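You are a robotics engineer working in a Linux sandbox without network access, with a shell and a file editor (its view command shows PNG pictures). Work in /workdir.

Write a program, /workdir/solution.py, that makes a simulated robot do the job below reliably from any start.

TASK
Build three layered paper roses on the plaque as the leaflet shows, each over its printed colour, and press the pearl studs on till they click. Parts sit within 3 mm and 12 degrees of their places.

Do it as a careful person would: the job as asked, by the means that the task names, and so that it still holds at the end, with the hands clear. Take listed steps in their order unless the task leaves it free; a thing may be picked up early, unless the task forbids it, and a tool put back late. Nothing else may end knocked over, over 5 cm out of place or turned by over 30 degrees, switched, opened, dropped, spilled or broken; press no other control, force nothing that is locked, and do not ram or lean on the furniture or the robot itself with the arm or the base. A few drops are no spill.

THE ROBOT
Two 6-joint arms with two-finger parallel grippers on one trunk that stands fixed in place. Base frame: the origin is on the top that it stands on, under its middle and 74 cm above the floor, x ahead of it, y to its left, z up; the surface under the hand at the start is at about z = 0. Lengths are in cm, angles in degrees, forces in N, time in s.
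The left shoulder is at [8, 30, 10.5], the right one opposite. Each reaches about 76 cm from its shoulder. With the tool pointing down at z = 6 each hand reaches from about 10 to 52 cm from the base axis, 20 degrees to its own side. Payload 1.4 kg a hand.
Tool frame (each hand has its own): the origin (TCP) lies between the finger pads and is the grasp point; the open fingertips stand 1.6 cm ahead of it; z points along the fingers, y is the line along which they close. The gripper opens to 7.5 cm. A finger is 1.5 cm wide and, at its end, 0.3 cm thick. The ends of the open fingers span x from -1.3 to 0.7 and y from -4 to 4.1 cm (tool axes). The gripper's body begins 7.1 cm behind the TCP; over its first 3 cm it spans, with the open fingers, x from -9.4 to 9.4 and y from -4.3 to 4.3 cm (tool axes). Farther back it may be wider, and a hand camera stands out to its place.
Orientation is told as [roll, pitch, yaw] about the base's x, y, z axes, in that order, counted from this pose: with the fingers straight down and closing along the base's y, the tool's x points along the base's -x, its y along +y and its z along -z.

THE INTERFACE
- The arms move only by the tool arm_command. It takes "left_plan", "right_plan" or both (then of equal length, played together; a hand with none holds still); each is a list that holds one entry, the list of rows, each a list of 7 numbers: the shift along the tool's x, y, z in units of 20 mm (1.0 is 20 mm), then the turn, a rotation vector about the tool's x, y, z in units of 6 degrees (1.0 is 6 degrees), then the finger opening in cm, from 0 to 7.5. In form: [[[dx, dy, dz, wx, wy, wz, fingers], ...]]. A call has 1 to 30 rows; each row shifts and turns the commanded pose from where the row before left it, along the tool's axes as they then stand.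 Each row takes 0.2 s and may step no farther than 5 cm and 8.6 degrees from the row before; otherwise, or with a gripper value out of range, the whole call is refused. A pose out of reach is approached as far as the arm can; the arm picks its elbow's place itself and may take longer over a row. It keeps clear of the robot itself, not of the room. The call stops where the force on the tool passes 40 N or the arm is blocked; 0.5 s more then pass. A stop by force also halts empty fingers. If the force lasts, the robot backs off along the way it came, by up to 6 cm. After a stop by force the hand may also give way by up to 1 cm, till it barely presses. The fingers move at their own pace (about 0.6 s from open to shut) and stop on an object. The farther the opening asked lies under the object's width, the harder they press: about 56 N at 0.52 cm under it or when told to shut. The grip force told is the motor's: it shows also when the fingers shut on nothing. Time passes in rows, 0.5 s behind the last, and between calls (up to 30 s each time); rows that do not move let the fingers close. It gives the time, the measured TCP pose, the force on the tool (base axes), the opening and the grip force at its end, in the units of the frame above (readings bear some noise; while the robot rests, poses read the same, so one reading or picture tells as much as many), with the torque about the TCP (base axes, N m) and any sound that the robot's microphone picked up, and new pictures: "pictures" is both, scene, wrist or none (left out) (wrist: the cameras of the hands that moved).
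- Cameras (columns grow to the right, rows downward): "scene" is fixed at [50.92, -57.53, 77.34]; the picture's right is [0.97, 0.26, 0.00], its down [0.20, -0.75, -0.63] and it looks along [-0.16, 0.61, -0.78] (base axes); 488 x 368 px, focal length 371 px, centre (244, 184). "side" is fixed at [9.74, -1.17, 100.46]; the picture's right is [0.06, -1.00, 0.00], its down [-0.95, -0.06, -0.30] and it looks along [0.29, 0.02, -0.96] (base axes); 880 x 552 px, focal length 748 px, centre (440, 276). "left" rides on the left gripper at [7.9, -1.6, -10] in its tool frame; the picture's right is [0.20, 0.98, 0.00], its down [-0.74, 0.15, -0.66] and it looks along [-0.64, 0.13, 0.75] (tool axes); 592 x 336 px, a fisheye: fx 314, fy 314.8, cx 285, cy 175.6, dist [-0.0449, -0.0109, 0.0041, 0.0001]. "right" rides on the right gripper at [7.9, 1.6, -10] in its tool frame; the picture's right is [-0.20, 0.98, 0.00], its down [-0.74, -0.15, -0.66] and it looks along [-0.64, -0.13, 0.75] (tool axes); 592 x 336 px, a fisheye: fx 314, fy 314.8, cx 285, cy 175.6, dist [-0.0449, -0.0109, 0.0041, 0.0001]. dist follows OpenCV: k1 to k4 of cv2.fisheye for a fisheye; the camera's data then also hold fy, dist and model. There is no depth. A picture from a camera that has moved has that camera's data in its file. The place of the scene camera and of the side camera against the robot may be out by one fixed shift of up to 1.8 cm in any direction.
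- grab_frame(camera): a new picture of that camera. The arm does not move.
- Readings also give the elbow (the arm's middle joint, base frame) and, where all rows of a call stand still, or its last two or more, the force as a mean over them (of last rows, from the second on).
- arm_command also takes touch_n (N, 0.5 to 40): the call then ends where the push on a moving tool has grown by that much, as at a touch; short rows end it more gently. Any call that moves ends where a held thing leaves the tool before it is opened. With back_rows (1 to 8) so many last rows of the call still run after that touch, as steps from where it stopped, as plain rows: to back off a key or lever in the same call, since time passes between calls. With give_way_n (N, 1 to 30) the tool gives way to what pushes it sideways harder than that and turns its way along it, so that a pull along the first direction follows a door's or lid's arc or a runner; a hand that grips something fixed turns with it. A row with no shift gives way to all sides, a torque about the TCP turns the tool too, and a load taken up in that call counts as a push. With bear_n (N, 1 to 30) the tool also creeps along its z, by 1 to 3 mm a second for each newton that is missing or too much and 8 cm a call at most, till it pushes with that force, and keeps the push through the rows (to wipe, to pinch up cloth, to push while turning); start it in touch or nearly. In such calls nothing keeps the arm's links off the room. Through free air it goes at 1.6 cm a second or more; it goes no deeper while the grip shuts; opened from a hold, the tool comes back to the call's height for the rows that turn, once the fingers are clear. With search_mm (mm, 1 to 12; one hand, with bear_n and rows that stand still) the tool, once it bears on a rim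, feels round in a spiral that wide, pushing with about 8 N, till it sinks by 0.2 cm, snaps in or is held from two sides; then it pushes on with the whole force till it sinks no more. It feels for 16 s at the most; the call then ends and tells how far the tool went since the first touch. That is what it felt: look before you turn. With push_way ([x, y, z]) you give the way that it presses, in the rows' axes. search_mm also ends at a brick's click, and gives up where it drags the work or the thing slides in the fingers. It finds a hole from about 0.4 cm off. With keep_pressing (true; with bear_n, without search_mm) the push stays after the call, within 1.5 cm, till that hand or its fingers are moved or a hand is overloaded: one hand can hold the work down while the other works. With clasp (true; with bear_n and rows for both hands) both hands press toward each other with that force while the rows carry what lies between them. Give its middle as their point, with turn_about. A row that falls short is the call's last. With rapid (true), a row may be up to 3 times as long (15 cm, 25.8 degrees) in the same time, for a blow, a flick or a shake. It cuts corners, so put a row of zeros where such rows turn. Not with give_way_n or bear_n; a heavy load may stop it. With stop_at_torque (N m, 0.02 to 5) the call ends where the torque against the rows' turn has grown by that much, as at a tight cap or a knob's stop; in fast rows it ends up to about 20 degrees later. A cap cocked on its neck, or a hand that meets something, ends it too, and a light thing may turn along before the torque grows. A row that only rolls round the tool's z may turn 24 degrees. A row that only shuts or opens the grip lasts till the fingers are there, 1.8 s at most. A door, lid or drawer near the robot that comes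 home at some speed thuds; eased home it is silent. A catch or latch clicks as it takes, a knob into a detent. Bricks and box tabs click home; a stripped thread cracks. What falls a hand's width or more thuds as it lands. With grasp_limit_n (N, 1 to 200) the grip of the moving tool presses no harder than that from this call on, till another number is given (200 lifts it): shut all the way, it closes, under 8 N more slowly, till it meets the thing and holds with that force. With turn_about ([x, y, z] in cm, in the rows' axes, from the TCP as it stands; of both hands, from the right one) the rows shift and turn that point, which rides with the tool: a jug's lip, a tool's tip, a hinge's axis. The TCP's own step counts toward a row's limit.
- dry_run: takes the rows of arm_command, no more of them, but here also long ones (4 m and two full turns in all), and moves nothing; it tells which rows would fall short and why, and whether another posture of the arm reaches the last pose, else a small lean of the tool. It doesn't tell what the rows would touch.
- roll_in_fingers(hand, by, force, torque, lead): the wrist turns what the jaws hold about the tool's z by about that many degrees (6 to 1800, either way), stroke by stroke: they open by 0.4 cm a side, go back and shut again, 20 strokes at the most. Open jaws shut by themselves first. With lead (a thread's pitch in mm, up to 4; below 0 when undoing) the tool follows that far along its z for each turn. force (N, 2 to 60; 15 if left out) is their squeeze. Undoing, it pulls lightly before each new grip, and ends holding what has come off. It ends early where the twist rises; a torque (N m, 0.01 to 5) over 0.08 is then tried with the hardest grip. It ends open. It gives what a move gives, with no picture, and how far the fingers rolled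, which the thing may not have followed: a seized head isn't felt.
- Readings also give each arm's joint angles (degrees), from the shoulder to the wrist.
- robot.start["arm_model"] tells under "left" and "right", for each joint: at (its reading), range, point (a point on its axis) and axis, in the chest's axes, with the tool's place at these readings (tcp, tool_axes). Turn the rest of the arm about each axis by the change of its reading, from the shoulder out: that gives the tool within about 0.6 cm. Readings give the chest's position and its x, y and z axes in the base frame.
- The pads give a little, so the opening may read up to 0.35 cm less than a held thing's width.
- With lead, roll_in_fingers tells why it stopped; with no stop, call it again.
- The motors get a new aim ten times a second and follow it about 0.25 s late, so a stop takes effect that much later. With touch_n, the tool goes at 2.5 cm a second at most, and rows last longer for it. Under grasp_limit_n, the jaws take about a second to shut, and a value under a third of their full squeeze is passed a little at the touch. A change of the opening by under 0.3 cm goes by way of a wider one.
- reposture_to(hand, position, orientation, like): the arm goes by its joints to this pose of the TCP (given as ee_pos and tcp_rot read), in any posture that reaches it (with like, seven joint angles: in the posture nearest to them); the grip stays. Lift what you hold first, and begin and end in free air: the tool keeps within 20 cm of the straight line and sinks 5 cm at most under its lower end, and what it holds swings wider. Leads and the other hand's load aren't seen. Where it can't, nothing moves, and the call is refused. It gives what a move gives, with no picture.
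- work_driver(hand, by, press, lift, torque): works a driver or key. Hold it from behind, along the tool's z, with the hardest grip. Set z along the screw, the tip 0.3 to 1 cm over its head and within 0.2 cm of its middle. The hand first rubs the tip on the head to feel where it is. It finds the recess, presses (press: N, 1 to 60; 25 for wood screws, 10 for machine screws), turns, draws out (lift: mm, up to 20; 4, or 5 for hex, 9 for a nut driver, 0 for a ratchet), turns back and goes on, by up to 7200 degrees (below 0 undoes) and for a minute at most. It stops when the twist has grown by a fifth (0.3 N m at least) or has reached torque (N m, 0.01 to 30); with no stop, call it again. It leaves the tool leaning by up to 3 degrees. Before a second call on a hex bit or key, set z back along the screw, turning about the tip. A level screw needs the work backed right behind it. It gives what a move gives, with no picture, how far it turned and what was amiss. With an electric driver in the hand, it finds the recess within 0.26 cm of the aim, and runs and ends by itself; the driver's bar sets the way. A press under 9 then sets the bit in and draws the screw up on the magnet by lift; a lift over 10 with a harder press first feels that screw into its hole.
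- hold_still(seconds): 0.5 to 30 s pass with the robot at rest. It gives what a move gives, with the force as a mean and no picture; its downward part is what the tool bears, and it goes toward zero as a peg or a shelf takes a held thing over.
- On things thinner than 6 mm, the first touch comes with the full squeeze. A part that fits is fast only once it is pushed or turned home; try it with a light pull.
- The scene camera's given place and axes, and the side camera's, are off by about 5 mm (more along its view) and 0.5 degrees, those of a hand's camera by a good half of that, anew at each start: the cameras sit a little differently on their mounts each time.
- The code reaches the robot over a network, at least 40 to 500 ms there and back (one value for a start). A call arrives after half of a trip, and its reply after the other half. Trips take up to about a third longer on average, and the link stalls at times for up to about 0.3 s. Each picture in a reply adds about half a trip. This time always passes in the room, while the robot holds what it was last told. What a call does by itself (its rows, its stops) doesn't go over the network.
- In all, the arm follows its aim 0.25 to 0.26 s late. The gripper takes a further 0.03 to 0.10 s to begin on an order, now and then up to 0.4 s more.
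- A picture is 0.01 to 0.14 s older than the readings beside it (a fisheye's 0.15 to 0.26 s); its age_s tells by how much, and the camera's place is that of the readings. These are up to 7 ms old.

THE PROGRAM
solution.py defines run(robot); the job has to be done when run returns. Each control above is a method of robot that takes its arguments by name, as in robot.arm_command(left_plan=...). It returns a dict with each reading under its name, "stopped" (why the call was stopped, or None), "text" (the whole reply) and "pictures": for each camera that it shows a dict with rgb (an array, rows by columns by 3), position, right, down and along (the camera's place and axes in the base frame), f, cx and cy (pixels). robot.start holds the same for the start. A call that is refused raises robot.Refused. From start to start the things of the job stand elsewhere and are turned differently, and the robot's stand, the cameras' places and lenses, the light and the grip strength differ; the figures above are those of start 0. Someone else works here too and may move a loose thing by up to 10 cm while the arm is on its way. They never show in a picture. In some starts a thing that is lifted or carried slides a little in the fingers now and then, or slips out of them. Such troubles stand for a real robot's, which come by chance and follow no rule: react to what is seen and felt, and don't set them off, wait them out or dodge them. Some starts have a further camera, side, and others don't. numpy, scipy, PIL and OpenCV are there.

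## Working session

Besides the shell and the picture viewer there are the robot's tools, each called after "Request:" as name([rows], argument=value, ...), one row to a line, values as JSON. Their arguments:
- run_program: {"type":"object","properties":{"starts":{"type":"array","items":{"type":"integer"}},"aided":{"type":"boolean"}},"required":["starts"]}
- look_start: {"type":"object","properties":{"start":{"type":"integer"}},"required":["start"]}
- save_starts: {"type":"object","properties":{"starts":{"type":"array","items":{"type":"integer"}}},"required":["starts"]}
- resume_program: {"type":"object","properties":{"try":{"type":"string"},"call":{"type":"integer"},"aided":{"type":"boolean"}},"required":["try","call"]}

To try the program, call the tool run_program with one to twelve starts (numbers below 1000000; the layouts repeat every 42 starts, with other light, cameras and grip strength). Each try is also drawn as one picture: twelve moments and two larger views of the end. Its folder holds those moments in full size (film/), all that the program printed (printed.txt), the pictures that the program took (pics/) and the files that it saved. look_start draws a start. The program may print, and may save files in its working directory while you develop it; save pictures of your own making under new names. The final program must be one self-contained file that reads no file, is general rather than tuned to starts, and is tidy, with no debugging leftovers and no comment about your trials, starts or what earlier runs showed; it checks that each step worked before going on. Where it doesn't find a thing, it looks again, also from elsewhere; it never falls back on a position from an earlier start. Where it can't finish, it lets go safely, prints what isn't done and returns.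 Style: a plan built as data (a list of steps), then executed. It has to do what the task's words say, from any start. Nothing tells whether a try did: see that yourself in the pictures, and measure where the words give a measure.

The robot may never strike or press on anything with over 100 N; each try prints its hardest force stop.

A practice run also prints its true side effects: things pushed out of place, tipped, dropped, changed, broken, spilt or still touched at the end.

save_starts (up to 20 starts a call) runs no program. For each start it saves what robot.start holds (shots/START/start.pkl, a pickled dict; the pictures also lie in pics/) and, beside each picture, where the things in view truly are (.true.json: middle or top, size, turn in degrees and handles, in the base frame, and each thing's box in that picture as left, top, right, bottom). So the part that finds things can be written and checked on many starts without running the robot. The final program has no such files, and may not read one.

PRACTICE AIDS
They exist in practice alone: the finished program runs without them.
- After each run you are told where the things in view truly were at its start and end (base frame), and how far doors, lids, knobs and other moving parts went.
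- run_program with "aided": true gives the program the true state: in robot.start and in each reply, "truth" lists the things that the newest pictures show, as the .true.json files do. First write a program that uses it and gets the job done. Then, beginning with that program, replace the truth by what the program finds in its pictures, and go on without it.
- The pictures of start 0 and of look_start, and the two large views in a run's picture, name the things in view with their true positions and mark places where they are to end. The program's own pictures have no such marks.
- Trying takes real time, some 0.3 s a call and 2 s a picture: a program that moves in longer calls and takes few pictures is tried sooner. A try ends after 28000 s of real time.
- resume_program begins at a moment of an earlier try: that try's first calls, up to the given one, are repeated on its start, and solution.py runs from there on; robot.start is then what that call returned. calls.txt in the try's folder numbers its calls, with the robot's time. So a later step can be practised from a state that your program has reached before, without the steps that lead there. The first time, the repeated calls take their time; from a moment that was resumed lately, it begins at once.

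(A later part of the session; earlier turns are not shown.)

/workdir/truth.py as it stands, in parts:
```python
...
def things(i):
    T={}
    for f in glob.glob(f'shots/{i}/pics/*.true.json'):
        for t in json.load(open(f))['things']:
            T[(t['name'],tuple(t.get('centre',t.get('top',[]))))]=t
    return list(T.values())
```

```bash
cd /workdir && cat src/c_parts.py src/d_plaque.py
```

```text
# ---------------------------------------------------------------- the parts

# Hue, hue spread and least saturation of each paper colour.
TINTS = {"pink": (338, 24, 0.2), "yellow": (44, 17, 0.36), "purple": (270, 24, 0.2), "green": (112, 30, 0.25)}
HUB_RADIUS, HUB_HEIGHT, HOLE_RADIUS = 0.75, 0.45, 0.16


def tinted(colours, tint):
    """Which of these colours are the paper of this tint."""
    hue, strength, value = np.moveaxis(cv2.cvtColor(colours.astype(np.float32), cv2.COLOR_RGB2HSV), -1, 0)
    if tint == "pearl":
        return (greenness(colours) < 0.075) & (greenness(colours) > -0.04) & (strength < 0.17) & (value > 45)
    middle, spread, least = TINTS[tint]
    return (abs(wrap(hue - middle, 360)) < spread) & (strength > least) & (strength * value > 11)


def greenness(colours):
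    return 1 - (colours[..., 0] + colours[..., 2] + 2) / (2 * colours[..., 1] + 2)


def ring(radius, height, count=24):
    angles = np.linspace(0, 2 * np.pi, count, endpoint=False)
    return np.c_[radius * np.cos(angles), radius * np.sin(angles), np.full(count, height)]


class Shape:
    """A part's outline as convex pieces. Its frame lies under the hub, with x along one lobe."""

    def __init__(self, lobes, edge):
        self.lobes, self.edge = lobes, np.array(edge)
        self.radius, self.height = self.edge[:, 0].max(), self.edge[:, -1].max()
        if lobes:
            lobe = np.r_[self.edge, self.edge[:0:-1] * [1, -1, 1]]
            pieces = [lobe @ turn(Z * 2 * np.pi * k / lobes) for k in range(lobes)] + [ring(HUB_RADIUS, HUB_HEIGHT)]
        else:
            pieces = [np.concatenate([ring(*level) for level in edge])]
        self.corners = np.concatenate(pieces)
        self.pieces = np.split(np.arange(len(self.corners)), np.cumsum([len(piece) for piece in pieces])[:-1])

    def hulls(self, pixels):
        return [piece[cv2.convexHull(pixels[piece].astype(np.float32), returnPoints=False)[:, 0]]
                for piece in self.pieces]

    def draw(self, canvas, pixels):
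        for hull in self.hulls(pixels):
            cv2.fillConvexPoly(canvas, np.round(pixels[hull] * 8).astype(np.int32), 1, shift=3)
        return canvas

    def outline(self, pixels):
        """Points on the silhouette, as weights of the corners, with their outward normals."""
        weights, normals, picks = [], [], np.eye(len(pixels))
        for hull in self.hulls(pixels):
            following = np.roll(hull, -1)
            sides = pixels[following] - pixels[hull]
            run = np.r_[0, np.cumsum(norm(sides, axis=1))]
            share, side = np.modf(np.interp(np.arange(0, run[-1] - 0.1, 2), run, np.arange(len(run))))
            side = side.astype(int)
            weights += list(picks[hull[side]] * (1 - share[:, None]) + picks[following[side]] * share[:, None])
            normals += list(unit(sides[side, ::-1] * [1, -1]))
        weights, normals = np.reshape(weights, (-1, len(pixels))), np.reshape(normals, (-1, 2))
        corner = pixels.min(0) - 5
        covered = self.draw(np.zeros((2 * np.ptp(pixels, axis=0)[::-1] + 20).astype(int), np.uint8),
                            2 * (pixels - corner))
        outer = np.ones(len(weights), bool)
        for distance in (1.2, 2.5):
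            probe = np.round(2 * (weights @ pixels + distance * normals - corner)).astype(int)
            outer &= covered[probe[:, 1], probe[:, 0]] == 0
        return weights[outer], normals[outer]


# Half the edge of one lobe from its tip inward; for the stud, radius and height along its side.
SHAPES = {
    "leaf": Shape(2, [(3.63, 0, 0.73), (3.3, 0.4, 0.67), (2.94, 0.74, 0.62), (2.55, 1.02, 0.57), (2.16, 1.19, 0.53),
                      (1.73, 1.24, 0.48), (1.29, 1.12, 0.46), (0.86, 0.82, 0.44), (0.48, 0.36, 0.45)]),
    "large": Shape(5, [(2.83, 0, 1.63), (2.79, 0.46, 1.62), (2.72, 0.88, 1.54), (2.55, 1.29, 1.37), (2.25, 1.5, 1.14),
                       (1.89, 1.5, 0.92), (1.46, 1.32, 0.74), (1.0, 0.85, 0.59), (0.55, 0.4, 0.44)]),
    "medium": Shape(5, [(2.17, 0, 1.53), (2.14, 0.35, 1.51), (2.09, 0.67, 1.44), (1.98, 0.99, 1.28),
                        (1.75, 1.15, 1.05), (1.43, 1.18, 0.79), (0.83, 0.8, 0.48), (0.4, 0.5, 0.4)]),
    "small": Shape(5, [(1.56, 0, 1.24), (1.55, 0.23, 1.23), (1.52, 0.45, 1.17), (1.45, 0.66, 1.05),
                       (1.3, 0.8, 0.87), (1.08, 0.83, 0.66), (0.68, 0.64, 0.44), (0.4, 0.5, 0.4)]),
    "stud": Shape(0, [(0.5, 0), (0.7, 0.25), (0.7, 1.03), (0.57, 1.25), (0.32, 1.47)]),
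}


def find_hole(view, frame):
    """The pixel of the hole's middle in a part at this pose in the camera frame, or None."""
    steps = np.linspace(-0.45, 0.45, 37)
    spots = np.dstack([*np.meshgrid(steps, steps), np.full((37, 37), HUB_HEIGHT)])
    pixels = view.lens.pixels(carry(frame, spots))
    if not view.shows(pixels).all():
        return None
    colours, disc = view.sample(pixels), norm(spots[..., :2], axis=2) < 0.45
    paper = np.median(colours[disc], axis=0)
    chroma = paper - paper.mean()
    gone = np.clip(1 - colours @ chroma / max(chroma @ chroma, 1), 0, 1) * disc
    labels, count = ndimage.label(gone > 0.5)
    if not count:
        return None
    hole = labels == np.bincount(labels[labels > 0]).argmax()
    size = np.sqrt(hole.sum() / np.pi) * (steps[1] - steps[0]) / HOLE_RADIUS
    middle = spots[hole].mean(0)
    if not 0.65 < size < 1.3 or norm(spots[hole] - middle, axis=1).max() > 1.35 * size * HOLE_RADIUS:
        return None
    return view.lens.pixels(carry(frame, middle))


def match_outline(view, shape, tint, frame, reach):
    """Corner weights, found pixels and normals of the silhouette, and how many of its points are in view."""
    def paper_to_other(colours):
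        inside, outside = beside(colours, -2), beside(colours, 2)
        if tint != "pearl":
            return norm(slope(colours), axis=2) / 2.5 * (tinted(inside, tint) & ~tinted(outside, tint))
        darker = outside.sum(2) < 0.6 * inside.sum(2)
        change = norm(slope(colours / colours.mean(2, keepdims=True).clip(1), 1), axis=2) / 0.012
        return (change + abs(slope(colours.mean(2))) / 8) * (tinted(inside, tint) & (darker | ~tinted(outside, tint)))

    pixels = view.lens.pixels(carry(frame, shape.corners))
    weights, normals = shape.outline(np.clip(pixels, -200, 800))
    shift, found = view.search(weights @ pixels, normals, reach, paper_to_other)
    edges = weights @ pixels + normals * shift[:, None]
    return weights[found], edges[found], normals[found], view.shows(weights @ pixels).sum()


def fit_part(view, kind, tint, expected, stiffness, reaches):
    """Fits a part's pose in the camera frame to its silhouette and its hole.

    Gives the pose, the information on a step from it and the share of the visible outline that was found.
    """
    shape, step = SHAPES[kind], np.zeros(6)
    for reach in reaches:
        weights, edges, normals, visible = match_outline(view, shape, tint, nudged(expected, step), reach)
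        points = weights @ shape.corners
        hole = find_hole(view, nudged(expected, step)) if shape.lobes and reach < 4 else None
        if hole is not None:
            points, edges, normals = np.r_[points, [Z * HUB_HEIGHT] * 16], np.r_[edges, [hole] * 16], np.r_[normals, np.tile(np.eye(2), (8, 1))]

        def misfit(x):
            return ((view.lens.pixels(carry(nudged(expected, x), points)) - edges) * normals).sum(1)

        step, information = robust_fit(misfit, step, max(0.7, reach / 4), lambda x: stiffness @ x, 3)
    return nudged(expected, step), information, (abs(misfit(step)[:len(weights)]) < 1).sum() / max(visible, 12)


def patches(view, tint, least=20):
    """The pixels of each connected patch of this tint."""
    mask = tinted(cv2.GaussianBlur(view.rgb, (0, 0), 0.9), tint).astype(np.uint8) & view.free
    count, labels, stats, _ = cv2.connectedComponentsWithStats(cv2.morphologyEx(mask, cv2.MORPH_OPEN, np.ones((3, 3))))
    return [np.argwhere(labels == k)[:, ::-1] for k in range(1, count) if least <= stats[k, 4] < 30000]


# ---------------------------------------------------------------- the plaque

# The plaque's frame lies in the middle of its top face, x along it and the writing toward -y.
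PLAQUE_HALF = np.array([12.5, 6.5])
PLAQUE_TOP = 1.6
BORDER_HALF = np.array([11.27, 5.28])
PINS = {"pink": (-7.8, -0.4), "yellow": (0.0, 1.8), "purple": (7.8, -0.4)}
PIN_HEIGHT = 2.45
PRINTED_ROSE = np.array([2.08, 2.04, 1.91, 1.89, 2.04, 2.07, 2.00, 1.95, 1.90, 1.99, 2.09, 2.04,
                         1.96, 1.92, 2.01, 2.11, 2.04, 2.00, 1.97, 2.00, 2.04, 2.10, 2.02, 1.87,
                         2.01, 2.07, 2.03, 2.00, 1.97, 1.97, 2.00, 2.08, 2.06, 1.91, 1.94, 1.99])


def border_points():
    points, tangents = [], []
    for along, count in ((0, 44), (1, 20)):
        for side in (-1, 1):
            line = np.zeros((count, 3))
            line[:, along] = np.linspace(-1, 1, count) * (BORDER_HALF[along] - 0.5)
            line[:, 1 - along] = side * BORDER_HALF[1 - along]
            points += list(line)
            tangents += [np.eye(3)[along]] * count
    return np.array(points), np.array(tangents)


def rose_points(colour):
    rim = ring(PRINTED_ROSE, 0, len(PRINTED_ROSE))
    return rim + [*PINS[colour], 0], unit(np.roll(rim, 1, 0) - np.roll(rim, -1, 0))


def saturation(colours):
    return 1 - colours.min(-1) / np.maximum(colours.max(-1), 1)


def gold_line(colours):
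    smooth = ndimage.gaussian_filter1d(colours, 0.6 / STEP, axis=1)
    left, right = beside(smooth, -3.5), beside(smooth, 3.5)
    paper = (left + right) / 2 + 1
    dip = 1 - smooth / paper
    plain = (saturation(left) < 0.25) & (saturation(right) < 0.25) & (abs(left - right).sum(2) < 0.15 * paper.sum(2))
    return dip[..., 2] / 0.06 * plain * (dip[..., 2] - dip[..., 0] > 0.02)


def ink_to_paper(colours):
    inside, outside = beside(colours, -2.5), beside(colours, 3)
    fits = (saturation(inside) > 0.22) & (saturation(outside) < 0.2) & (outside.sum(2) > inside.sum(2))
    return -slope(saturation(colours)) / 0.03 * fits


def fit_plaque(view, plaque, stiffness, bare, reaches, start=np.zeros(6)):
    """Fits the plaque's pose in the camera frame to its border line and its bare printed roses.

    stiffness weighs a step away from the expected pose. Gives the step, its information and the matches.
    """
    features = [(*border_points(), gold_line)] + [(*rose_points(colour), ink_to_paper) for colour in bare]
    step = start
    for reach in reaches:
        frame, matches = nudged(plaque, step), []
        for points, tangents, strength in features:
            pixels, normals = edge_normals(view.lens, carry(frame, points), tangents @ frame[:3, :3].T)
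            shift, found = view.search(pixels, normals, reach, strength)
            matches.append(np.c_[points, pixels + normals * shift[:, None], normals][found])
        matches = np.concatenate(matches)

        def misfit(x):
            pixels = view.lens.pixels(carry(nudged(plaque, x), matches[:, :3]))
            return ((pixels - matches[:, 3:5]) * matches[:, 5:]).sum(1)

        step, information = robust_fit(misfit, step, max(0.7, reach / 5), lambda x: stiffness @ x)
    return step, information, matches[abs(misfit(step)) < 1], misfit(step)


def spot_plaque(view):
    """Rough poses of the plaque, from pairs of rose colours that lie as far apart as its pins."""
    roses = []
    for colour in PINS:
        for patch in patches(view, colour):
            rim = view.on_level(cv2.convexHull(patch.astype(np.int32))[:, 0], PLAQUE_TOP)[:, :2].astype(np.float32)
            middle, radius = cv2.minEnclosingCircle(rim)
            around = view.pixels(ring(radius + 1.2, PLAQUE_TOP) + [*middle, 0])[None]
            paper = tinted(view.sample(around), "pearl")[view.shows(around)]
            if 1.4 < radius < 4.5 and len(paper) and paper.mean() > 0.5:
                roses.append((colour, np.array(middle)))
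    guesses = []
    for (first, here), (second, there) in itertools.combinations(roses, 2):
        seen, printed = there - here, np.subtract(PINS[second], PINS[first])
        if first != second and 0.8 < norm(seen) / norm(printed) < 1.25:
            turned = turn(Z * (np.arctan2(*seen[::-1]) - np.arctan2(*printed[::-1])))
            eye = view.frame[:3, 3]
            pin = eye + (np.r_[here, PLAQUE_TOP] - eye) * norm(printed) / norm(seen)
            guesses.append(pose(turned, pin - turned @ [*PINS[first], 0]))
    return guesses


def loose(shift, tilt, spin):
    """A stiffness for fits, from the expected shift (one or three values), tilt and turn."""
    return np.diag(1 / np.r_[np.broadcast_to(shift, 3), tilt, tilt, spin])


def find_plaque(view, guesses, bare, stiffness, reaches=(12, 8, 4, 2)):
    """The best fit from these rough poses: pose in the camera frame and information, or None."""
    best, most = None, 0
    for guess in guesses:
        expected = inverse(view.frame) @ guess
        step, information, matches, _ = fit_plaque(view, expected, stiffness, bare, reaches)
        on_border = (abs(matches[:, :2]) == BORDER_HALF).any(1).sum()
        visible = view.shows(view.lens.pixels(carry(nudged(expected, step), border_points()[0]))).sum()
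        if on_border > max(14, 0.55 * visible) and len(matches) > most:
            best, most = (nudged(expected, step), information), len(matches)
    return best


def calibrate(arms, sightings):
    """Sets each arm's errors from (arm, joints, plaque in camera, information); gives the plaque's pose."""
    def plaque_at(x):
        return pose(turn(Z * x[2]), [x[0], x[1], PLAQUE_TOP])

    def misfit(x):
        errors = dict(zip(arms, x[3:].reshape(len(arms), -1)))
        rows = [(error - USUAL_ERROR) / ERROR_SPREAD for error in errors.values()]
        for (arm, joints, seen, _), weight in zip(sightings, weights):
            row = weight @ offset(seen, inverse(arm.tool_at(joints, errors[arm]) @ arm.mount) @ plaque_at(x))
            rows.append(row / (1 + row @ row / 16) ** 0.25)
        return np.concatenate(rows)

    play = np.diag(np.repeat([0.07, 0.15 * DEG], 3) ** 2)
    weights = [np.linalg.inv(np.linalg.cholesky(np.linalg.inv(sighting[3]) + play)) for sighting in sightings]
    arm, joints, seen, _ = sightings[0]
    first = arm.tool_at(joints) @ arm.mount @ seen
    fit = least_squares(misfit, np.r_[first[:2, 3], heading(first), np.ravel([arm.error for arm in arms])]).x
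    for arm, error in zip(arms, fit[3:].reshape(len(arms), -1)):
        arm.error = error
    return plaque_at(fit)
```

```bash
cd /workdir && cat src/e_arm.py src/f_room.py
```

```text
# ---------------------------------------------------------------- moving an arm

# How far each joint's command must lead before the joint slides, backward and forward.
FRICTION_LAG = np.array([[0.5, 1.5, 1.1, 1.35, 1.2, 0.9], [0.5, 1.4, 0.75, 1.35, 1.2, 0.9]]) * DEG
GIVE = 0.2  # the share of a command that a joint follows before it slides
WIDE_OPEN = 7.5

# How an arm differs from its readings, as usual value and spread: the shift and turn of its base,
# those of its hand, six joint offsets, the sag of shoulder, elbow and wrist, and two wrist scale errors.
USUAL_ERROR, ERROR_SPREAD = np.concatenate([
    [(0, 1.0), (0, 0.5), (0, 0.3)], np.radians([(0, 0.15), (-1, 0.3), (0, 0.1)]),
    [(0, 0.1), (0, 0.1), (-0.1, 0.2)], np.radians([(0, 0.4), (0, 0.4), (0, 0.4)]),
    np.radians([(0, 0.7), (0, 0.7), (0, 0.6), (0, 2.5), (0, 2), (0, 2)]),
    np.radians([(0.3, 0.3), (0.2, 0.3), (0.4, 0.4), (0, 3), (0, 0.5)])]).T


def joint_errors(joints, error):
    sag = error[18:21] * np.sin(np.cumsum(joints[1:4]))
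    return error[12:18] + [0, sag[0], sag[1], sag[2] + error[21] * (joints[3] - 1.2) ** 2 / 2, error[22] * joints[4], 0]


class Trouble(Exception):
    """A step didn't come off."""


class Arm:
    """Drives one arm by its joints and knows how its readings differ from the truth."""

    def __init__(self, robot, name):
        self.robot, self.name = robot, name
        self.linkage = Linkage(robot.start["arm_model"][name], Z * 10.5)
        self.error = USUAL_ERROR
        self.lag = FRICTION_LAG.copy()
        self.balance = np.ones(3, np.float32)
        self.note(robot.start)
        self.aim, self.opening = self.joints, WIDE_OPEN
        self.mount = self.given_mount = inverse(self.read) @ camera_pose(robot.start["pictures"][name])

    def note(self, reply):
        self.reply = reply
        turned = Rotation.from_euler("xyz", reply[f"{self.name}_tcp_rot"], degrees=True).as_matrix()
        self.read = pose(turned @ TOOL_DOWN, reply[f"{self.name}_ee_pos"])
        self.joints = self.linkage.solve(self.read)
        if self.joints is None:
            self.joints = self.linkage.from_reading(reply[f"{self.name}_joint angles"])
        self.width = reply[f"{self.name}_grip_width"]

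    def tool_at(self, joints, error=None):
        """The tool's true pose at these joint readings."""
        error = self.error if error is None else error
        return nudged(self.footing(error) @ self.linkage.tool(joints + joint_errors(joints, error)), error[6:12])

    def footing(self, error):
        base = pose(at=[*self.linkage.base, 0])
        return nudged(base, error[:6]) @ inverse(base)

    @property
    def tool(self):
        return self.tool_at(self.joints)

    def solve(self, tool, room=2.5 * DEG):
        """The joint readings that truly put the tool there, or None."""
        hand = nudged(np.eye(4), self.error[6:12])
        true = self.linkage.solve(inverse(self.footing(self.error)) @ tool @ inverse(hand))
        if true is None:
            return None
        joints = true - joint_errors(true - joint_errors(true, self.error), self.error)
        return joints if self.linkage.room(joints) > room else None

    def look(self):
        view = View(self.robot.grab_frame(camera=self.name)["pictures"][self.name])
        view.joints, view.frame = self.joints, self.tool @ self.mount
        view.rgb *= self.balance
        view.hide_fingers(self.mount, self.width)
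        return view

    def command(self, aims, opening=None, rest=2, pace=1.0, **options):
        """Leads the joints' command through these aims and lets it rest for some rows."""
        self.opening = self.opening if opening is None else opening
        steps = []
        for aim in aims:
            aim = np.clip(aim, self.linkage.limits[0] + 0.5 * DEG, self.linkage.limits[1] - 0.5 * DEG)
            count, excess = 0.5, 2
            while excess > 1:
                count = int(np.ceil(count * excess))
                tools = [self.linkage.tool(joints) for joints in np.linspace(self.aim, aim, count + 1)]
                leg = np.array([offset(*pair) for pair in zip(tools, tools[1:])])
                excess = max(norm(leg[:, :3], axis=1).max() / 4, norm(leg[:, 3:], axis=1).max() / (8 * DEG)) / pace
            steps += list(leg)
            self.aim = aim
        rows = [[*map(float, step / np.repeat([2, 6 * DEG], 3)), float(self.opening)]
                for step in steps + [np.zeros(6)] * rest]
        for first in range(0, len(rows), 30):
            self.note(self.robot.arm_command(**{f"{self.name}_plan": [rows[first:first + 30]]}, **options))
            if self.reply["stopped"] or "out of reach" in self.reply["text"]:
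                reason = self.reply["stopped"] or "out of reach"
                self.take_stock()
                raise Trouble(f"the {self.name} arm stopped: {reason}")

    def take_stock(self):
        """Sets the commanded pose to where the hand is, after a call that was cut short."""
        self.aim = self.joints
        try:
            self.note(self.robot.reposture_to(hand=self.name, position=list(self.reply[f"{self.name}_ee_pos"]),
                                              orientation=list(self.reply[f"{self.name}_tcp_rot"])))
        except self.robot.Refused:
            pass

    def lead(self, aim, joints, goal):
        """The command that takes joints to the goal in spite of their friction."""
        way = np.sign(goal - joints)
        slack = np.where(way > 0, self.lag[1], self.lag[0]) - way * (aim - joints)
        distance = abs(goal - joints)
        return aim + way * np.clip(distance + slack, 0.7 * distance, distance / GIVE)

    def move(self, *goals, **options):
        """Takes the joints through these goals, and learns their lag from where they end."""
        aims, aim, before, joints = [], self.aim, self.joints, self.joints
        for goal in goals:
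            aim, before, joints = self.lead(aim, joints, goal), joints, goal
            aims += [aim - 0.9 * (goal - before), aim] if abs(goal - before).max() > DEG else [aim]
        self.command(aims, **options)
        for lag, usual, way in zip(self.lag, FRICTION_LAG, (-1, 1)):
            seen = way * (self.aim - self.joints)
            slid = (way * (self.joints - before) > 0.6 * DEG) & (abs(seen / usual - 1) < 0.7)
            lag += 0.3 * slid * (seen - lag)

    def correction(self, tool, point):
        """The joints that bring this point of the tool to its place with the least motion."""
        now = self.tool
        jacobian = self.linkage.jacobian(self.joints + joint_errors(self.joints, self.error))
        jacobian[:3] += np.cross(jacobian[3:].T, now[:3, :3] @ point).T
        weights = np.array([1, 1, 0.6, 1.2, 1.2, 1.2])[:, None]
        miss = np.r_[carry(tool, point) - carry(now, point), turn_vector(tool @ inverse(now))]
        system = np.r_[jacobian * weights, 4 * np.eye(6)]
        return self.joints + np.linalg.lstsq(system, np.r_[miss * weights[:, 0], np.zeros(6)], rcond=None)[0]

    def settle(self, tool, across=0.06, upright=0.1, point=Z * FINGERTIP, tries=10):
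        """Creeps till a point of the tool is within these distances of its place."""
        for _ in range(tries):
            miss = carry(tool, point) - carry(self.tool, point)
            if norm(miss[:2]) < across and abs(miss[2]) < upright:
                return True
            self.move(self.correction(tool, point))
        return False


# ---------------------------------------------------------------- the room

CELL = 0.5
MAP_X, MAP_Y = np.arange(-8, 82, CELL), np.arange(-90, 90, CELL)
MAP = np.dstack([*np.meshgrid(MAP_X, MAP_Y, indexing="ij"), np.zeros((len(MAP_X), len(MAP_Y)))])
STAND_SLOPE, STAND_HEIGHT, STAND_DEPTH = 63 * DEG, 28, 16
TRAVEL_HEIGHT = 6.2

# Balls (x, y, z, radius) that cover the gripper's body and its camera, in the tool frame.
HAND_BALLS = np.array([(x, y, -9.3, 2.3) for x in (-7.2, -4.2, -1.2) for y in (-2.8, 0, 2.8)]
                      + [(8.2, y, -10.3, 2.8) for y in (-1.8, 1.8)] + [(3.5, 0, -11.5, 2.5), (-4.4, 0, -12.5, 3.6)])


def cells(points):
    rows = np.round((np.asarray(points)[..., :2] - MAP[0, 0, :2]) / CELL).astype(int)
    return tuple(np.moveaxis(np.clip(rows, 0, np.subtract(MAP.shape[:2], 1)), -1, 0))


def is_table(colours):
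    balance = (colours[..., 0] - colours[..., 2]) / colours[..., 1].clip(1)
    return (abs(greenness(colours) - 0.16) < 0.075) & (abs(balance) < 0.1) & (colours[..., 1] > 35)


def is_tray(colours):
    red, green, blue = np.moveaxis(colours, -1, 0)
    return (blue > 1.07 * green) & (blue < 1.45 * green) & (red < 1.05 * green) & (green < 150)


def finger_points(opening):
    """Points on both fingers, in the tool frame."""
    points = [np.linspace(solid[k], solid[k + 4], 5) for solid in FINGER_SOLIDS for k in range(4)]
    points = np.concatenate(points + [[(0.05, 0, FINGERTIP), (0.05, 0.27, FINGERTIP)]]) + Y * opening / 2
    return np.r_[points, points * [1, -1, 1]]


class Room:
    """The table top, the leaflet stands at its back and the wall, as seen from above."""

    def __init__(self, views, bases):
        table, tray, seen = np.zeros((3, *MAP.shape[:2]))
        for view in views:
            pixels = view.pixels(MAP)
            colours = view.sample(pixels, cv2.blur(view.rgb, (3, 3)))
            shown = view.shows(pixels)
            table, tray, seen = table + shown * is_table(colours), tray + shown * is_tray(colours), seen + shown
        labels, _ = ndimage.label(ndimage.binary_opening(ndimage.binary_closing(table + tray > 0), iterations=3))
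        self.top = ndimage.binary_fill_holes(labels == np.bincount(labels[labels > 0]).argmax())
        self.bare = self.top & (table > 0.5 * seen)
        self.trays = ndimage.binary_opening(self.top & (tray > 0.5 * seen), iterations=3)
        back = np.where(self.top, MAP[..., 0], 0).max(0)
        back = ndimage.grey_closing(back, 24)
        self.foot = np.percentile(back[back > 30], 15)
        self.wall = max(self.foot + STAND_DEPTH, np.percentile(back, 90) - 1)
        self.beside_stand = (ndimage.distance_transform_edt(back > self.foot + 4) - 1) * CELL
        self.posts = [(np.zeros(2), 4.5)] + [(base, 4.5) for base in bases]

    def gaps(self, points):
        """How far each point is from the stands, the wall and the robot's posts."""
        x, z = points[:, 0], points[:, 2]
        front = (self.foot - x) * np.sin(STAND_SLOPE) + z * np.cos(STAND_SLOPE)
        stand = np.maximum.reduce([front, self.beside_stand[cells(points)[1]], z - STAND_HEIGHT])
        posts = [norm(points[:, :2] - place, axis=1) - radius for place, radius in self.posts]
        return np.minimum.reduce([stand, self.wall - x, *posts])

    def clearance(self, arm, joints, opening=WIDE_OPEN):
        """How far the arm is from anything tall, and its hand's body from what lies on the table."""
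        places, wrist, ideal = arm.linkage.chain(joints + joint_errors(joints, arm.error))
        tool = arm.tool_at(joints)
        motors = carry(inverse(ideal), np.r_[carry(wrist, [X * 0, X * 4.5]), places[2:]])
        middles, radii = carry(tool, np.r_[HAND_BALLS[:, :3], motors]), np.r_[HAND_BALLS[:, 3], 3.6, 3.6, 4.5]
        fingers = carry(tool, finger_points(opening))
        return min((np.minimum(self.gaps(middles), middles[:, 2]) - radii).min(), self.gaps(fingers).min() + 1.5)

    def route(self, arm, goal, hanging=0.0):
        """Joint goals that lead there high enough for the fingers and what hangs below them."""
        def room_on(goals):
            path = np.concatenate([np.linspace(*pair, 16) for pair in zip([arm.joints] + goals, goals)])
            tips = np.array([carry(arm.tool_at(joints), fingers)[:, 2].min() - hanging for joints in path])
            free = np.array([self.clearance(arm, joints, arm.opening) for joints in path])
            return min(tips.min() - min(tips[0], tips[-1], TRAVEL_HEIGHT) + 0.4,
                       free.min() - min(free[0], free[-1], 3) + 0.4)

        def drawn_in(joints, share):
            return np.r_[joints[0], joints[1:4] + share * (np.radians([5, 88, 85]) - joints[1:4]), joints[4:]]

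        fingers = finger_points(arm.opening)
        routes = [[goal]] + [[drawn_in(arm.joints, share), drawn_in(goal, share), goal] for share in (0.25, 0.6, 1)]
        return next((goals for goals in routes if room_on(goals) > 0), None) or max(routes, key=room_on)

    def vantages(self, arm, point, distance):
        """Joints from which the hand's camera sees this point ahead of the fingers, steepest view first."""
        bearing = np.arctan2(*(point[:2] - arm.linkage.base)[::-1])
        sight = unit(np.array([0, -0.25, 1]))
        found = []
        for pitch, roll, spin in itertools.product((5, -10, -25, -40), (-30, 0, 30), (-100, -60, 0, 60, 100)):
            turned = pose(turn(Z * bearing) @ turn(Y * pitch * DEG) @ turn(X * roll * DEG) @ turn(Z * spin * DEG) @ TOOL_DOWN)
            tool = pose(turned, point - carry(turned @ arm.mount, sight * distance))
            joints = arm.solve(tool)
            high = carry(tool, finger_points(WIDE_OPEN))[:, 2].min() > TRAVEL_HEIGHT + 2
            if joints is not None and high and self.clearance(arm, joints) > 4:
                found.append((((tool @ arm.mount)[:3, :3] @ sight)[2], joints))
        return [joints for _, joints in sorted(found, key=lambda entry: entry[0])]
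```

```bash
cd /workdir && cat e9.py e11.py devlog.py dev.py show.py
```

```text
def survey(robot):
    A=[Arm(robot,'left'),Arm(robot,'right')];S=[];V=[]
    for a in A:
        a.move(np.radians([0,5,70,85,0,0]),np.radians([65*a.linkage.side,0,80,85,0,0]))
    for a in A:
        s=a.linkage.side;shots=[]
        for sw,w in ((108,7.5),(72,5),(36,2.5),(0,0),(-36,0),(-68,0)):
            a.move(np.radians([sw*s,5,70,85,-35*s,90*s]),opening=w)
            r=robot.grab_frame(camera=a.name);v=View(r['pictures'][a.name]);v.joints=a.joints;shots.append((v,a.width));LOG[-1].update(arm=a.name,joints=a.joints,width=a.width,survey=1)
            for t in r.get('truth',[]): TRUTH[(t['name'],tuple(t['centre']))]=t
        a.move(np.radians([65*s,0,80,85,0,0]),opening=7.5)
        a.mount=find_mount(a.given_mount,shots)
        for v,w in shots: v.hide_fingers(a.mount,w);v.frame=a.tool_at(v.joints)@a.mount;V.append((a,v))
        a.balance=white_balance([v for v,w in shots])
        for v,w in shots:
            v.rgb*=a.balance;f=find_plaque(v,spot_plaque(v),PINS,loose(2,.07,.1))
            if f: S.append((a,v.joints,*f))
    def update():
        P=calibrate(A,S)
        for a,v in V: v.frame=a.tool_at(v.joints)@a.mount
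        return P,Room([v for a,v in V],[a.linkage.base for a in A])
    P,room=update();n0=len(S)
    for a in A:
        C=room.vantages(a,P[:3,3],24) or room.vantages(a,P[:3,3],32);ch=C[:1]
        while 0<len(ch)<min(3,len(C)): ch.append(max(C[:12],key=lambda q:min(norm(q-c) for c in ch)))
        for q in ch:
            a.move(*room.route(a,q),opening=0);v=a.look();f=find_plaque(v,[P]+spot_plaque(v),PINS,loose(2,.07,.1))
            if f: S.append((a,v.joints,*f))
            print(f is not None,end=' ')
        a.move(*room.route(a,np.radians([65*a.linkage.side,0,80,85,0,0])),opening=7.5)
    P,room=update();print(n0,'plaque',P[:2,3],round(heading(P)/DEG,1),'foot',room.foot,room.wall)
    return A,P,room
TRUTH={}
TURNS={'leaf':{'pink':55,'yellow':10,'purple':-55},'large':36,'medium':0,'small':36,'stud':0}
GRIP={'leaf':(.25,.15),'large':(1.55,.65),'medium':(1.45,.65),'small':(1.15,.6),'stud':(.75,.3)}
def grasp(k,psi,tau):
    h,d=GRIP[k];return pose(turn(Z*psi)@turn(Y*tau)@TOOL_DOWN,Z*h)@pose(at=[0,0,-(FINGERTIP-d)])
def six(F): return np.r_[F[:3,3],turn_vector(F)/DEG]
def examine(v,k,t,W,first):
    F=inverse(v.frame)@W;c=carry(F,Z*SHAPES[k].height*.7);p=v.lens.pixels(c)
    if first:
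        Ar=SHAPES[k].draw(np.zeros((800,1000),np.uint8),v.lens.pixels(carry(F,SHAPES[k].corners))+200).sum()
        C=[q.mean(0) for q in patches(v,t) if .3<len(q)/Ar<1.5]
        F[:3,3]+=v.lens.rays(min(C,key=lambda q:norm(q-p)))*norm(c)-c
    G,I,q=fit_part(v,k,t,F,loose([.5,.5,.1],.01,.001) if k=='stud' else loose(.5,.03,.1),(10,6,3,2));v.log['fits']=v.log.get('fits',[])+[(k,t,G)]
    return v.frame@G,q
def run(robot):
    A,P,room=survey(robot);TH=list(TRUTH.values());pl=[t for t in TH if 'plaque' in t['name']][0];Wd=P@inverse(pose(turn(Z*pl['yaw']*DEG),[*pl['centre'][:2],PLAQUE_TOP]))
    bare=list(PINS);last=None
    def track(v,P):
        f=find_plaque(v,[P],bare,loose([.5,.5,.2],.006,.02),(16,8,4,2));v.log['plaque']=f[0];return v.frame@f[0]
    def inhand(v,k,t,H):
        G,I,q=fit_part(v,k,t,inverse(a.mount)@H,loose(.15,.02,.001) if k=='stud' else loose(.3,.08,.1),(10,6,3,2));v.log['fits']=[(k,t,G)];H=a.mount@G
        print('   held #%d'%v.n,six(g@H),round(q,2),a.width,a.reply[a.name+'_gripper_force']);return H
    for col,k,off,force in JOBS:
        lvl=list(SHAPES).index(k);t={'leaf':'green','stud':'pearl'}.get(k,col);n=SHAPES[k].lobes or 12;opts=[]
        seat=pose(turn(Z*(TURNS[k][col] if k=='leaf' else TURNS[k])*DEG),[*PINS[col],0])
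        for th in TH:
            if k not in th['name'] or (t==col and col not in th['name']): continue
            W=Wd@pose(turn(Z*th['yaw']*DEG),[*th['centre'][:2],max(0,th['foot_top_z'][0])])
            for a in A:
              for tau in (0,-10,-20,-28):
                for i in range(n if k=='stud' else 2):
                  g=grasp(k,(off+(360/n if k=='stud' else 180)*i)*DEG,tau*DEG)
                  for j,m in itertools.product(range(1 if k=='stud' else n),range(n)):
                    Wj=W@pose(turn(Z*j*2*np.pi/n));Sm=seat@pose(turn(Z*m*2*np.pi/n))
                    Q=[a.solve(T) for T in (Wj@g,raised(Wj@g,5.5),raised(P@Sm@g,4.2),P@Sm@g)]
                    if all(q is not None for q in Q) and room.clearance(a,Q[0])>1: opts.append((abs(tau)/10+abs(Q[0][5])+abs(Q[3][5]),a,g,Wj,Sm,th))
        if not opts: print(col,k,'no option');continue
        _,a,g,W,seat,th=min(opts,key=lambda o:o[0]);TH.remove(th);print(col,k,a.name,'off',off,'tilt',round(180-lean(g)/DEG),th['centre'])
        if last and last is not a: last.move(*room.route(last,np.radians([65*last.linkage.side,0,80,85,0,0])))
        last=a;wide=min(7.5,(1.5 if k=='leaf' else 2*SHAPES[k].radius)+2)
        try:
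            a.move(*room.route(a,a.solve(raised(W@g,5.5))),opening=wide);W,q=examine(a.look(),k,t,W,1)
            a.move(a.solve(raised(W@g,1.6),0));W2,q2=examine(a.look(),k,t,W,0);print('   seen',six(inverse(W)@W2),round(q,2),round(q2,2),'z %.2f lean %.1f'%(W2[2,3],lean(W2)/DEG));W=W2
            a.move(a.solve(raised(W@g,.2),0));a.settle(W@g,.1,.08);print('   at',six(inverse(W)@a.tool@inverse(g)))
            H=inverse(a.tool)@W;H[1,3]=0
            a.command([],opening=0,rest=10,grasp_limit_n=force);H=inhand(a.look(),k,t,H)
            a.move(a.solve(raised(a.tool,5.5),0));H=inhand(a.look(),k,t,H)
            at=lambda z:raised(P@seat,z)@inverse(H)
            a.move(*room.route(a,a.solve(at(PIN_HEIGHT+1.5),0),1));v=a.look();P=track(v,P)
            for z in (PIN_HEIGHT+.35,PIN_HEIGHT+.25,PIN_HEIGHT-.3,max(lvl*.45+.3,PIN_HEIGHT-1)):
                if z>PIN_HEIGHT+.3: a.move(a.solve(at(z+.1),0))
                a.settle(at(z),.05 if z>PIN_HEIGHT else .1,.1,H[:3,3],10 if z>PIN_HEIGHT else 3);b=six(inverse(P@seat)@a.tool@H)[:3];v=a.look();P=track(v,P);print('   z %.2f'%z,b,six(inverse(P@seat)@a.tool@H),a.reply[a.name+'_force'])
                if z<PIN_HEIGHT: inhand(v,k,t,H)
            if k=='stud':
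                for f in (8,16,25):
                    a.command([],rest=8,bear_n=f);print('   press',six(inverse(P@seat)@a.tool@H),a.reply[a.name+'_force']);a.take_stock()
            a.command([],opening=a.width+1,rest=4);a.move(a.solve(raised(a.tool,3),0));v=a.look()
            if col in bare: bare.remove(col)
            PT=[pose(turn(Z*x['yaw']*DEG),[*x['centre'][:2],PLAQUE_TOP]) for x in v.log['r']['truth'] if 'plaque' in x['name']][0]
            for x in v.log['r']['truth']:
                c=carry(inverse(PT),x['centre'])-[*PINS[col],0]
                if x['name']==th['name'] and norm(c)<4: print('   => #%d'%v.n,c,x['foot_top_z'],'tilt',x['tilt'],'yaw %.0f'%wrap(x['yaw']-heading(PT@seat)/DEG,360/n))
        except Exception as e:
            print('   FAIL',repr(e));a.command([],opening=wide,rest=4);a.move(a.joints-[0,.2,0,0,0,0])
JOBS=[(c,k,o if k not in('leaf','stud') else 0,{'leaf':10,'stud':40}.get(k,4)) for k in SHAPES for c,o in (('pink',0),('yellow',90))]


import pickle as _pk, time as _tm
np.set_printoptions(precision=2,suppress=True,linewidth=200,floatmode='fixed',sign=' ')
LOG=[]
class Tap:
    def __init__(s,robot):
        s._r=robot;s.start=robot.start;s.Refused=robot.Refused;s.truth={}
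    def __getattr__(s,n):
        f=getattr(s._r,n)
        def g(**k):
            r=f(**k);LOG.append(dict(call=n,kw=k,r=r))
            if n!='grab_frame':
                ex=[l[:260] for l in r['text'].split('\n') if not l.startswith(('left_','right_','chest','clock','pictures')) and 'joints allow' not in l and l.strip()]
                if ex: print('  #%d'%len(LOG),ex)
            return r
        return g
_look=Arm.look
def _look2(s):
    v=_look(s);LOG[-1].update(arm=s.name,joints=s.joints,frame=v.frame,mount=s.mount,width=s.width,balance=s.balance,error=s.error.copy());v.log=LOG[-1];v.n=len(LOG);return v
Arm.look=_look2
_run=run
def run(robot):
    t=_tm.process_time()
    try: _run(Tap(robot))
    finally: _pk.dump((LOG,robot.start),open('log.pkl','wb'));print('cpu %.0f pics %d'%(_tm.process_time()-t,sum('frame' in l for l in LOG)))
import glob,pickle,json,sys,os,time
for f in sorted(glob.glob('src/*.py')): exec(compile(open(f).read(),f,'exec'))
from mont import mont,scatter
np.set_printoptions(precision=3,suppress=True,linewidth=200)
def looks(d):
    LOG,s=pickle.load(open(d+'/log.pkl','rb'))
    L=[l for l in LOG if 'look' in l]
    for l in L: l['pic']=l['look']['pictures'][l['arm']]
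    return L,s
def readpose(r,n): return pose(Rotation.from_euler('xyz',r[n+'_tcp_rot'],degrees=True).as_matrix()@TOOL_DOWN,r[n+'_ee_pos'])
def crop(rgb,x0,y0,x1,y1,s,gamma=1,grid=0,pts=()):
    im=(255*(rgb[y0:y1,x0:x1,::-1]/255.)**gamma).astype(np.uint8)
    im=cv2.resize(im,None,fx=s,fy=s,interpolation=cv2.INTER_CUBIC)
    if grid:
        for x in range(-(-x0//grid)*grid,x1,grid):
            for y in range(-(-y0//grid)*grid,y1,grid):
                cv2.drawMarker(im,(int((x-x0+.5)*s),int((y-y0+.5)*s)),(0,0,255),0,5)
                cv2.putText(im,str(y),(0,int((y-y0+.5)*s)),0,.35,(255,0,0))
            cv2.putText(im,str(x),(int((x-x0+.5)*s)-10,10),0,.35,(255,0,0))
    for P,col in pts:
        for p in np.reshape(P,(-1,2)):
            if np.isfinite(p).all() and abs(p).max()<3000: cv2.circle(im,(int(((p[0]-x0+.5)*s-.5)*16),int(((p[1]-y0+.5)*s-.5)*16)),16 if s>1.5 else 8,col,-1,cv2.LINE_AA,4)
    return im
class Rb: pass
def replay(d):
    """views of a run, with the final mount, balance and calibration"""
    LOG,s=pickle.load(open(d+'/log.pkl','rb'));rb=Rb();rb.start=s;A={n:Arm(rb,n) for n in ('left','right')};V=[]
    for l in LOG:
        if 'frame' in l: a=A[l['arm']];a.mount,a.balance,a.error=l['mount'],l['balance'],l['error'] if len(l['error'])>20 else np.r_[l['error'][6:9],np.zeros(9),l['error'][:6],np.zeros(5)]
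    for i,l in enumerate(LOG):
        if 'joints' in l:
            a=A[l['arm']];v=View(l['r']['pictures'][a.name]);v.rgb*=a.balance;v.hide_fingers(a.mount,l['width']);v.joints=l['joints'];v.frame=a.tool_at(v.joints)@a.mount;v.log=l;v.arm=a;v.n=i+1;v.truth=l['r'].get('truth',[]);V.append(v)
    return A,V,LOG
def kt(name):
    k=[k for k in SHAPES if k in name]
    if not k or 'block' in name: return None,None
    k=k[0];return k,{'leaf':'green','stud':'pearl'}.get(k) or name.split()[1]
def tile(v,k,t,F,size=220,zoom=.6):
    px=v.lens.pixels(carry(F,SHAPES[k].corners));c=(px.min(0)+px.max(0))/2;s=int(np.ptp(px,axis=0).max()*zoom)+4;c=np.round(c)
    im=cv2.resize(cv2.getRectSubPix(np.clip(255*(v.rgb/255)**.7,0,255).astype(np.uint8)[...,::-1].copy(),(2*s+1,2*s+1),tuple(c)),(size,size),interpolation=cv2.INTER_CUBIC)
    w,n=SHAPES[k].outline(px);_,e,_,_=match_outline(v,SHAPES[k],t,F,2)
    h=find_hole(v,F) if k!='stud' else None
    for P,col in ((w@px,(255,0,0)),(e,(0,0,255)),(v.lens.pixels(carry(F,[Z*HUB_HEIGHT])),(255,255,0)),([] if h is None else [h],(0,0,255))):
        for p in P: cv2.circle(im,tuple(int(x) for x in ((p-c+s+.5)*size/(2*s+1)-.5)*16),10,col,-1,cv2.LINE_AA,4)
    return im
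from dev import *
d=glob.glob('runs/'+sys.argv[1]+'*')[0];A,V,LOG=replay(d);mode=sys.argv[2];T=[]
want=lambda n:any((int(a.split('-')[0])<=n<=int(a.split('-')[-1])) for a in sys.argv[3:])
for v in V:
    if not want(v.n): continue
    pts=[]
    for k,t,G in v.log.get('fits',[]):
        px=v.lens.pixels(carry(G,SHAPES[k].corners));pts.append(((SHAPES[k].outline(px)[0]@px)[::2],(255,0,0)))
    if 'plaque' in v.log:
        pts.append((v.lens.pixels(carry(v.log['plaque'],np.r_[border_points()[0][::2],[[*p,PIN_HEIGHT] for p in PINS.values()]])),(0,0,255)))
    x,y=np.round(v.lens.pixels(carry(inverse(v.arm.mount),Z*1.8))).astype(int);rgb=v.rgb.clip(0,255)
    im=crop(rgb,0,0,592,336,1,.8,0,pts) if mode=='f' else crop(rgb,x-49,y-49,x+49,y+49,3,.7,0,pts) if mode=='z' else crop(rgb,x-98,max(0,y-98),x+98,y+98,1.5,.7,0,pts)
    cv2.putText(im,str(v.n),(3,14),0,.5,(0,0,255));T.append(im)
mont(T,3 if mode=='f' else 6,'tmp/m.png')
```

View /workdir/start0/pics/000_side.png

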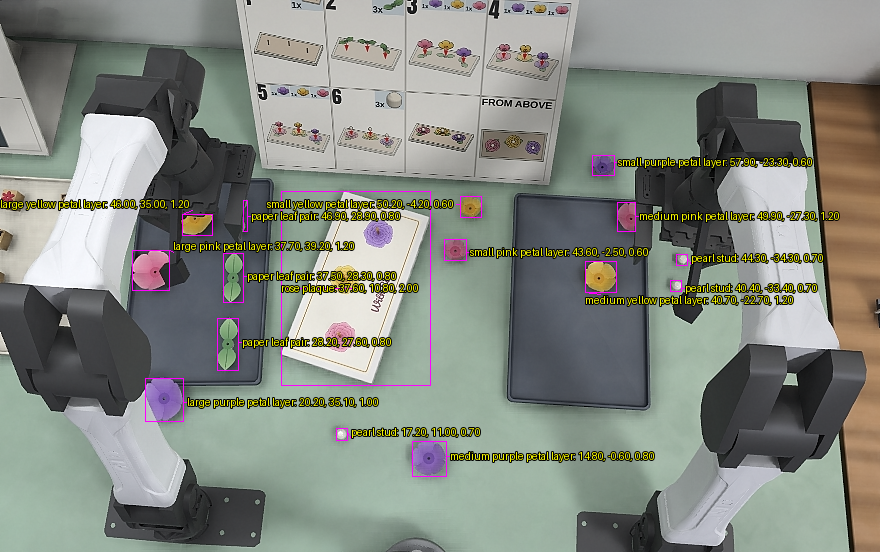

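```bash
cd /workdir && tail -n 32 runs/014_start21/printed.txt | cut -c1-220; ls runs/014_start21; cat truth.py mont.py; python -c "
from truth import *
for t in things(0): print(t)
" | cut -c1-300
```

```text
   => #317 [-0.11  0.01  2.00] [3.0, 4.2] tilt 0 yaw 0
pink stud right off 0 tilt 0 [29.5, -33.7, 0.7]
   seen [ 0.03 -0.08 -0.06  0.01  0.03  0.00] 0.61 0.57 z -0.33 lean 0.0
   at [-0.01 -0.01  0.02  0.24 -0.08  0.08]
   held #324 [ 0.01  0.02 -0.07 -0.26  0.14 -0.08] 0.52 1.24 38.5
   held #326 [-0.05 -0.03 -0.16 -0.32  0.10 -0.08] 0.77 1.24 39.3
   z 2.80 [ 0.02 -0.01  2.71] [ 0.18  0.16  2.71  0.46  0.14 -0.07] [-0.5, -0.3, 2.6]
   z 2.70 [-0.01 -0.00  2.73] [-0.12 -0.07  2.68  0.14  0.47 -0.30] [1.6, 1.8, 0.2]
   z 2.15 [ 0.06 -0.03  2.18] [-0.11  0.03  2.21  1.02  0.47 -0.28] [0.8, -0.7, 2.9]
   held #345 [ 0.02  0.08  0.02 -0.17  0.10 -0.08] 0.7 1.24 39.0
   z 2.10 [-0.03  0.03  2.10] [-0.08  0.04  2.10  0.98  0.49 -0.22] [1.8, 0.0, 4.4]
   held #348 [ 0.01  0.13  0.07 -0.13  0.15 -0.08] 0.86 1.24 39.0
   press [-0.07  0.08  2.04  0.98  0.50 -0.12] [4.7, 3.3, 11.9]
   press [-0.12  0.12  1.99 -0.31  0.74 -0.20] [4.4, 3.8, 16.8]
   press [-0.10  0.14  1.90 -2.31  0.82 -0.28] [2.3, 2.5, 23.3]
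   => #357 [-0.90  0.56  2.70] [3.2, 5.4] tilt 51 yaw 4
yellow stud left off 0 tilt 0 [35.7, 15.5, 0.7]
   seen [-0.00  0.00 -0.08 -0.03 -0.02  0.00] 0.66 0.48 z -0.08 lean 0.1
   at [-0.04 -0.04  0.02 -0.18  0.21  0.07]
   held #367 [-0.23  0.20 -0.08  0.09 -0.42 -0.07] 0.15 1.24 39.0
   held #369 [-0.25  0.22 -0.09  0.03 -0.48 -0.07] 0.25 1.24 39.4
   z 2.80 [ 0.02 -0.02  2.78] [-0.16 -0.01  2.83  0.21  0.45  0.26] [-1.3, 1.3, -3.2]
   z 2.70 [-0.03 -0.01  2.66] [ 0.08 -0.01  2.67  0.39 -0.15  0.33] [-0.6, 1.8, -3.4]
   z 2.15 [-0.09 -0.12  2.29] [-0.09 -0.24  2.33  0.37 -0.08  0.21] [1.0, 0.7, 5.4]
   held #397 [-0.28  0.22 -0.09  0.03 -0.51 -0.07] 0.07 1.24 39.0
   z 2.10 [-0.10 -0.13  2.29] [-0.09 -0.15  2.32  0.50 -0.18  0.08] [1.4, -2.1, 9.0]
   held #401 [-0.35  0.29 -0.13 -0.02 -0.55 -0.07] 0.05 1.24 38.9
   press [-0.07 -0.10  2.31  0.58 -0.23  0.08] [0.4, -1.2, 9.8]
   press [-0.03 -0.16  2.28  0.12  0.16  0.38] [0.9, -4.4, 16.6]
   press [-0.00 -0.12  2.23 -0.81  0.94  0.47] [-0.7, -3.3, 23.2]
   => #410 [-0.04 -0.60  2.70] [3.1, 5.5] tilt 62 yaw 10
cpu 18 pics 106
calls.txt
film
film.png
log.pkl
pics
printed.txt
solution.py
import json,glob
def things(i):
    T={}
    for f in glob.glob(f'shots/{i}/pics/*.true.json'):
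        for t in json.load(open(f))['things']:
            T[(t['name'],tuple(t.get('centre',t.get('top',[]))))]=t
    return list(T.values())
import cv2,sys,numpy as np
def mont(ims,cols,out,scale=1):
    ims=[cv2.resize(i,None,fx=scale,fy=scale,interpolation=cv2.INTER_AREA if scale<1 else cv2.INTER_CUBIC) for i in ims]
    h=max(i.shape[0] for i in ims);w=max(i.shape[1] for i in ims)
    rows=(len(ims)+cols-1)//cols
    M=np.zeros((rows*h,cols*w,3),np.uint8)
    for k,i in enumerate(ims):
        M[k//cols*h:k//cols*h+i.shape[0],k%cols*w:k%cols*w+i.shape[1]]=i
    cv2.imwrite(out,M)
def scatter(series,title='',w=420,h=300,xl=None,yl=None,line=False):
    im=np.full((h,w,3),255,np.uint8)
    X=np.concatenate([s[0] for s in series]);Y=np.concatenate([s[1] for s in series])
    xl=xl or (X.min(),X.max());yl=yl or (Y.min(),Y.max())
    f=lambda x,y:(int(30+(x-xl[0])/(xl[1]-xl[0])*(w-40)),int(h-20-(y-yl[0])/(yl[1]-yl[0])*(h-35)))
    for lim,ax in((xl,0),(yl,1)):
        r=lim[1]-lim[0];st=10**np.floor(np.log10(r/4));st*=1 if r/st<11 else 2 if r/st<22 else 5
        for v in np.arange(np.ceil(lim[0]/st),lim[1]/st+1e-9)*st:
            a,b=(f(v,yl[0]),f(v,yl[1])) if ax==0 else (f(xl[0],v),f(xl[1],v))
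            cv2.line(im,a,b,(120,)*3 if abs(v)<1e-9 else (220,)*3)
            cv2.putText(im,'%g'%round(v,4),(a[0]-8,h-6) if ax==0 else (0,a[1]+3),0,.33,(0,0,0))
    C=[(255,0,0),(0,0,255),(0,150,0),(0,150,200),(200,0,200),(0,0,0),(200,200,0)]
    for k,s in enumerate(series):
        P=[f(x,y) for x,y in zip(*s[:2]) if np.isfinite(x+y)]
        for p in P: cv2.circle(im,p,2,C[k%7],-1)
        if line: cv2.polylines(im,[np.array(P)],False,C[k%7])
    cv2.putText(im,title,(40,12),0,.45,(0,0,0));return im
{'name': 'rose plaque', 'centre': [37.6, 10.8, 2.0], 'size': [25.0, 13.0, 4.1], 'yaw': -14.0, 'tilt': 0, 'foot_top_z': [0.0, 4.1], 'box': [-40, -151, 207, 170]}
{'name': 'paper leaf pair', 'centre': [28.2, 27.6, 0.8], 'size': [7.2, 2.3, 0.8], 'yaw': 4.0, 'tilt': 0, 'foot_top_z': [0.4, 1.2], 'box': [275, -139, 333, -45]}
{'name': 'large pink petal layer', 'centre': [37.7, 39.2, 1.2], 'size': [5.6, 5.6, 1.7], 'yaw': -80.0, 'tilt': 0, 'foot_top_z': [0.4, 2.1], 'box': [393, 34, 473, 116]}
{'name': 'medium pink petal layer', 'centre': [49.9, -27.3, 1.2], 'size': [4.3, 4.3, 1.6], 'yaw': -95.0, 'tilt': 0, 'foot_top_z': [0.4, 2.0]}
{'name': 'small pink petal layer', 'centre': [43.6, -2.5, 0.6], 'size': [3.1, 3.1, 1.3], 'yaw': 124.0, 'tilt': 0, 'foot_top_z': [0.0, 1.3], 'box': [-14, 70, 9, 106]}
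{'name': 'paper leaf pair', 'centre': [37.5, 28.3, 0.8], 'size': [7.2, 2.3, 0.8], 'yaw': 4.0, 'tilt': 0, 'foot_top_z': [0.4, 1.2], 'box': [263, -15, 308, 85]}
{'name': 'large yellow petal layer', 'centre': [46.0, 35.0, 1.2], 'size': [5.6, 5.6, 1.7], 'yaw': 167.0, 'tilt': 0, 'foot_top_z': [0.4, 2.1], 'box': [314, 126, 384, 185]}
{'name': 'medium yellow petal layer', 'centre': [40.7, -22.7, 1.2], 'size': [4.3, 4.3, 1.6], 'yaw': -125.0, 'tilt': 0, 'foot_top_z': [0.4, 2.0]}
{'name': 'small yellow petal layer', 'centre': [50.2, -4.2, 0.6], 'size': [3.1, 3.1, 1.3], 'yaw': 95.0, 'tilt': 0, 'foot_top_z': [0.0, 1.3], 'box': [-6, 123, 13, 149]}
{'name': 'paper leaf pair', 'centre': [46.9, 28.9, 0.8], 'size': [7.2, 2.3, 0.8], 'yaw': 4.0, 'tilt': 0, 'foot_top_z': [0.4, 1.2], 'box': [257, 111, 291, 183]}
{'name': 'large purple petal layer', 'centre': [20.2, 35.1, 1.0], 'size': [5.6, 5.6, 1.7], 'yaw': 148.0, 'tilt': 12, 'foot_top_z': [-0.7, 2.6], 'box': [406, -142, 473, -110]}
{'name': 'medium purple petal layer', 'centre': [14.8, -0.6, 0.8], 'size': [4.3, 4.3, 1.6], 'yaw': -128.0, 'tilt': 0, 'foot_top_z': [0.0, 1.6]}
{'name': 'small purple petal layer', 'centre': [57.9, -23.3, 0.6], 'size': [3.1, 3.1, 1.3], 'yaw': 126.0, 'tilt': 0, 'foot_top_z': [0.0, 1.3], 'box': [-42, 156, -31, 173]}
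{'name': 'pearl stud', 'centre': [17.2, 11.0, 0.7], 'size': [1.4, 1.4, 1.4], 'yaw': 103.0, 'tilt': 0, 'foot_top_z': [0.0, 1.5]}
{'name': 'pearl stud', 'centre': [40.4, -33.4, 0.7], 'size': [1.4, 1.4, 1.4], 'yaw': 51.0, 'tilt': 0, 'foot_top_z': [0.0, 1.5]}
{'name': 'pearl stud', 'centre': [44.3, -34.3, 0.7], 'size': [1.4, 1.4, 1.4], 'yaw': 125.0, 'tilt': 0, 'foot_top_z': [0.0, 1.5]}
```

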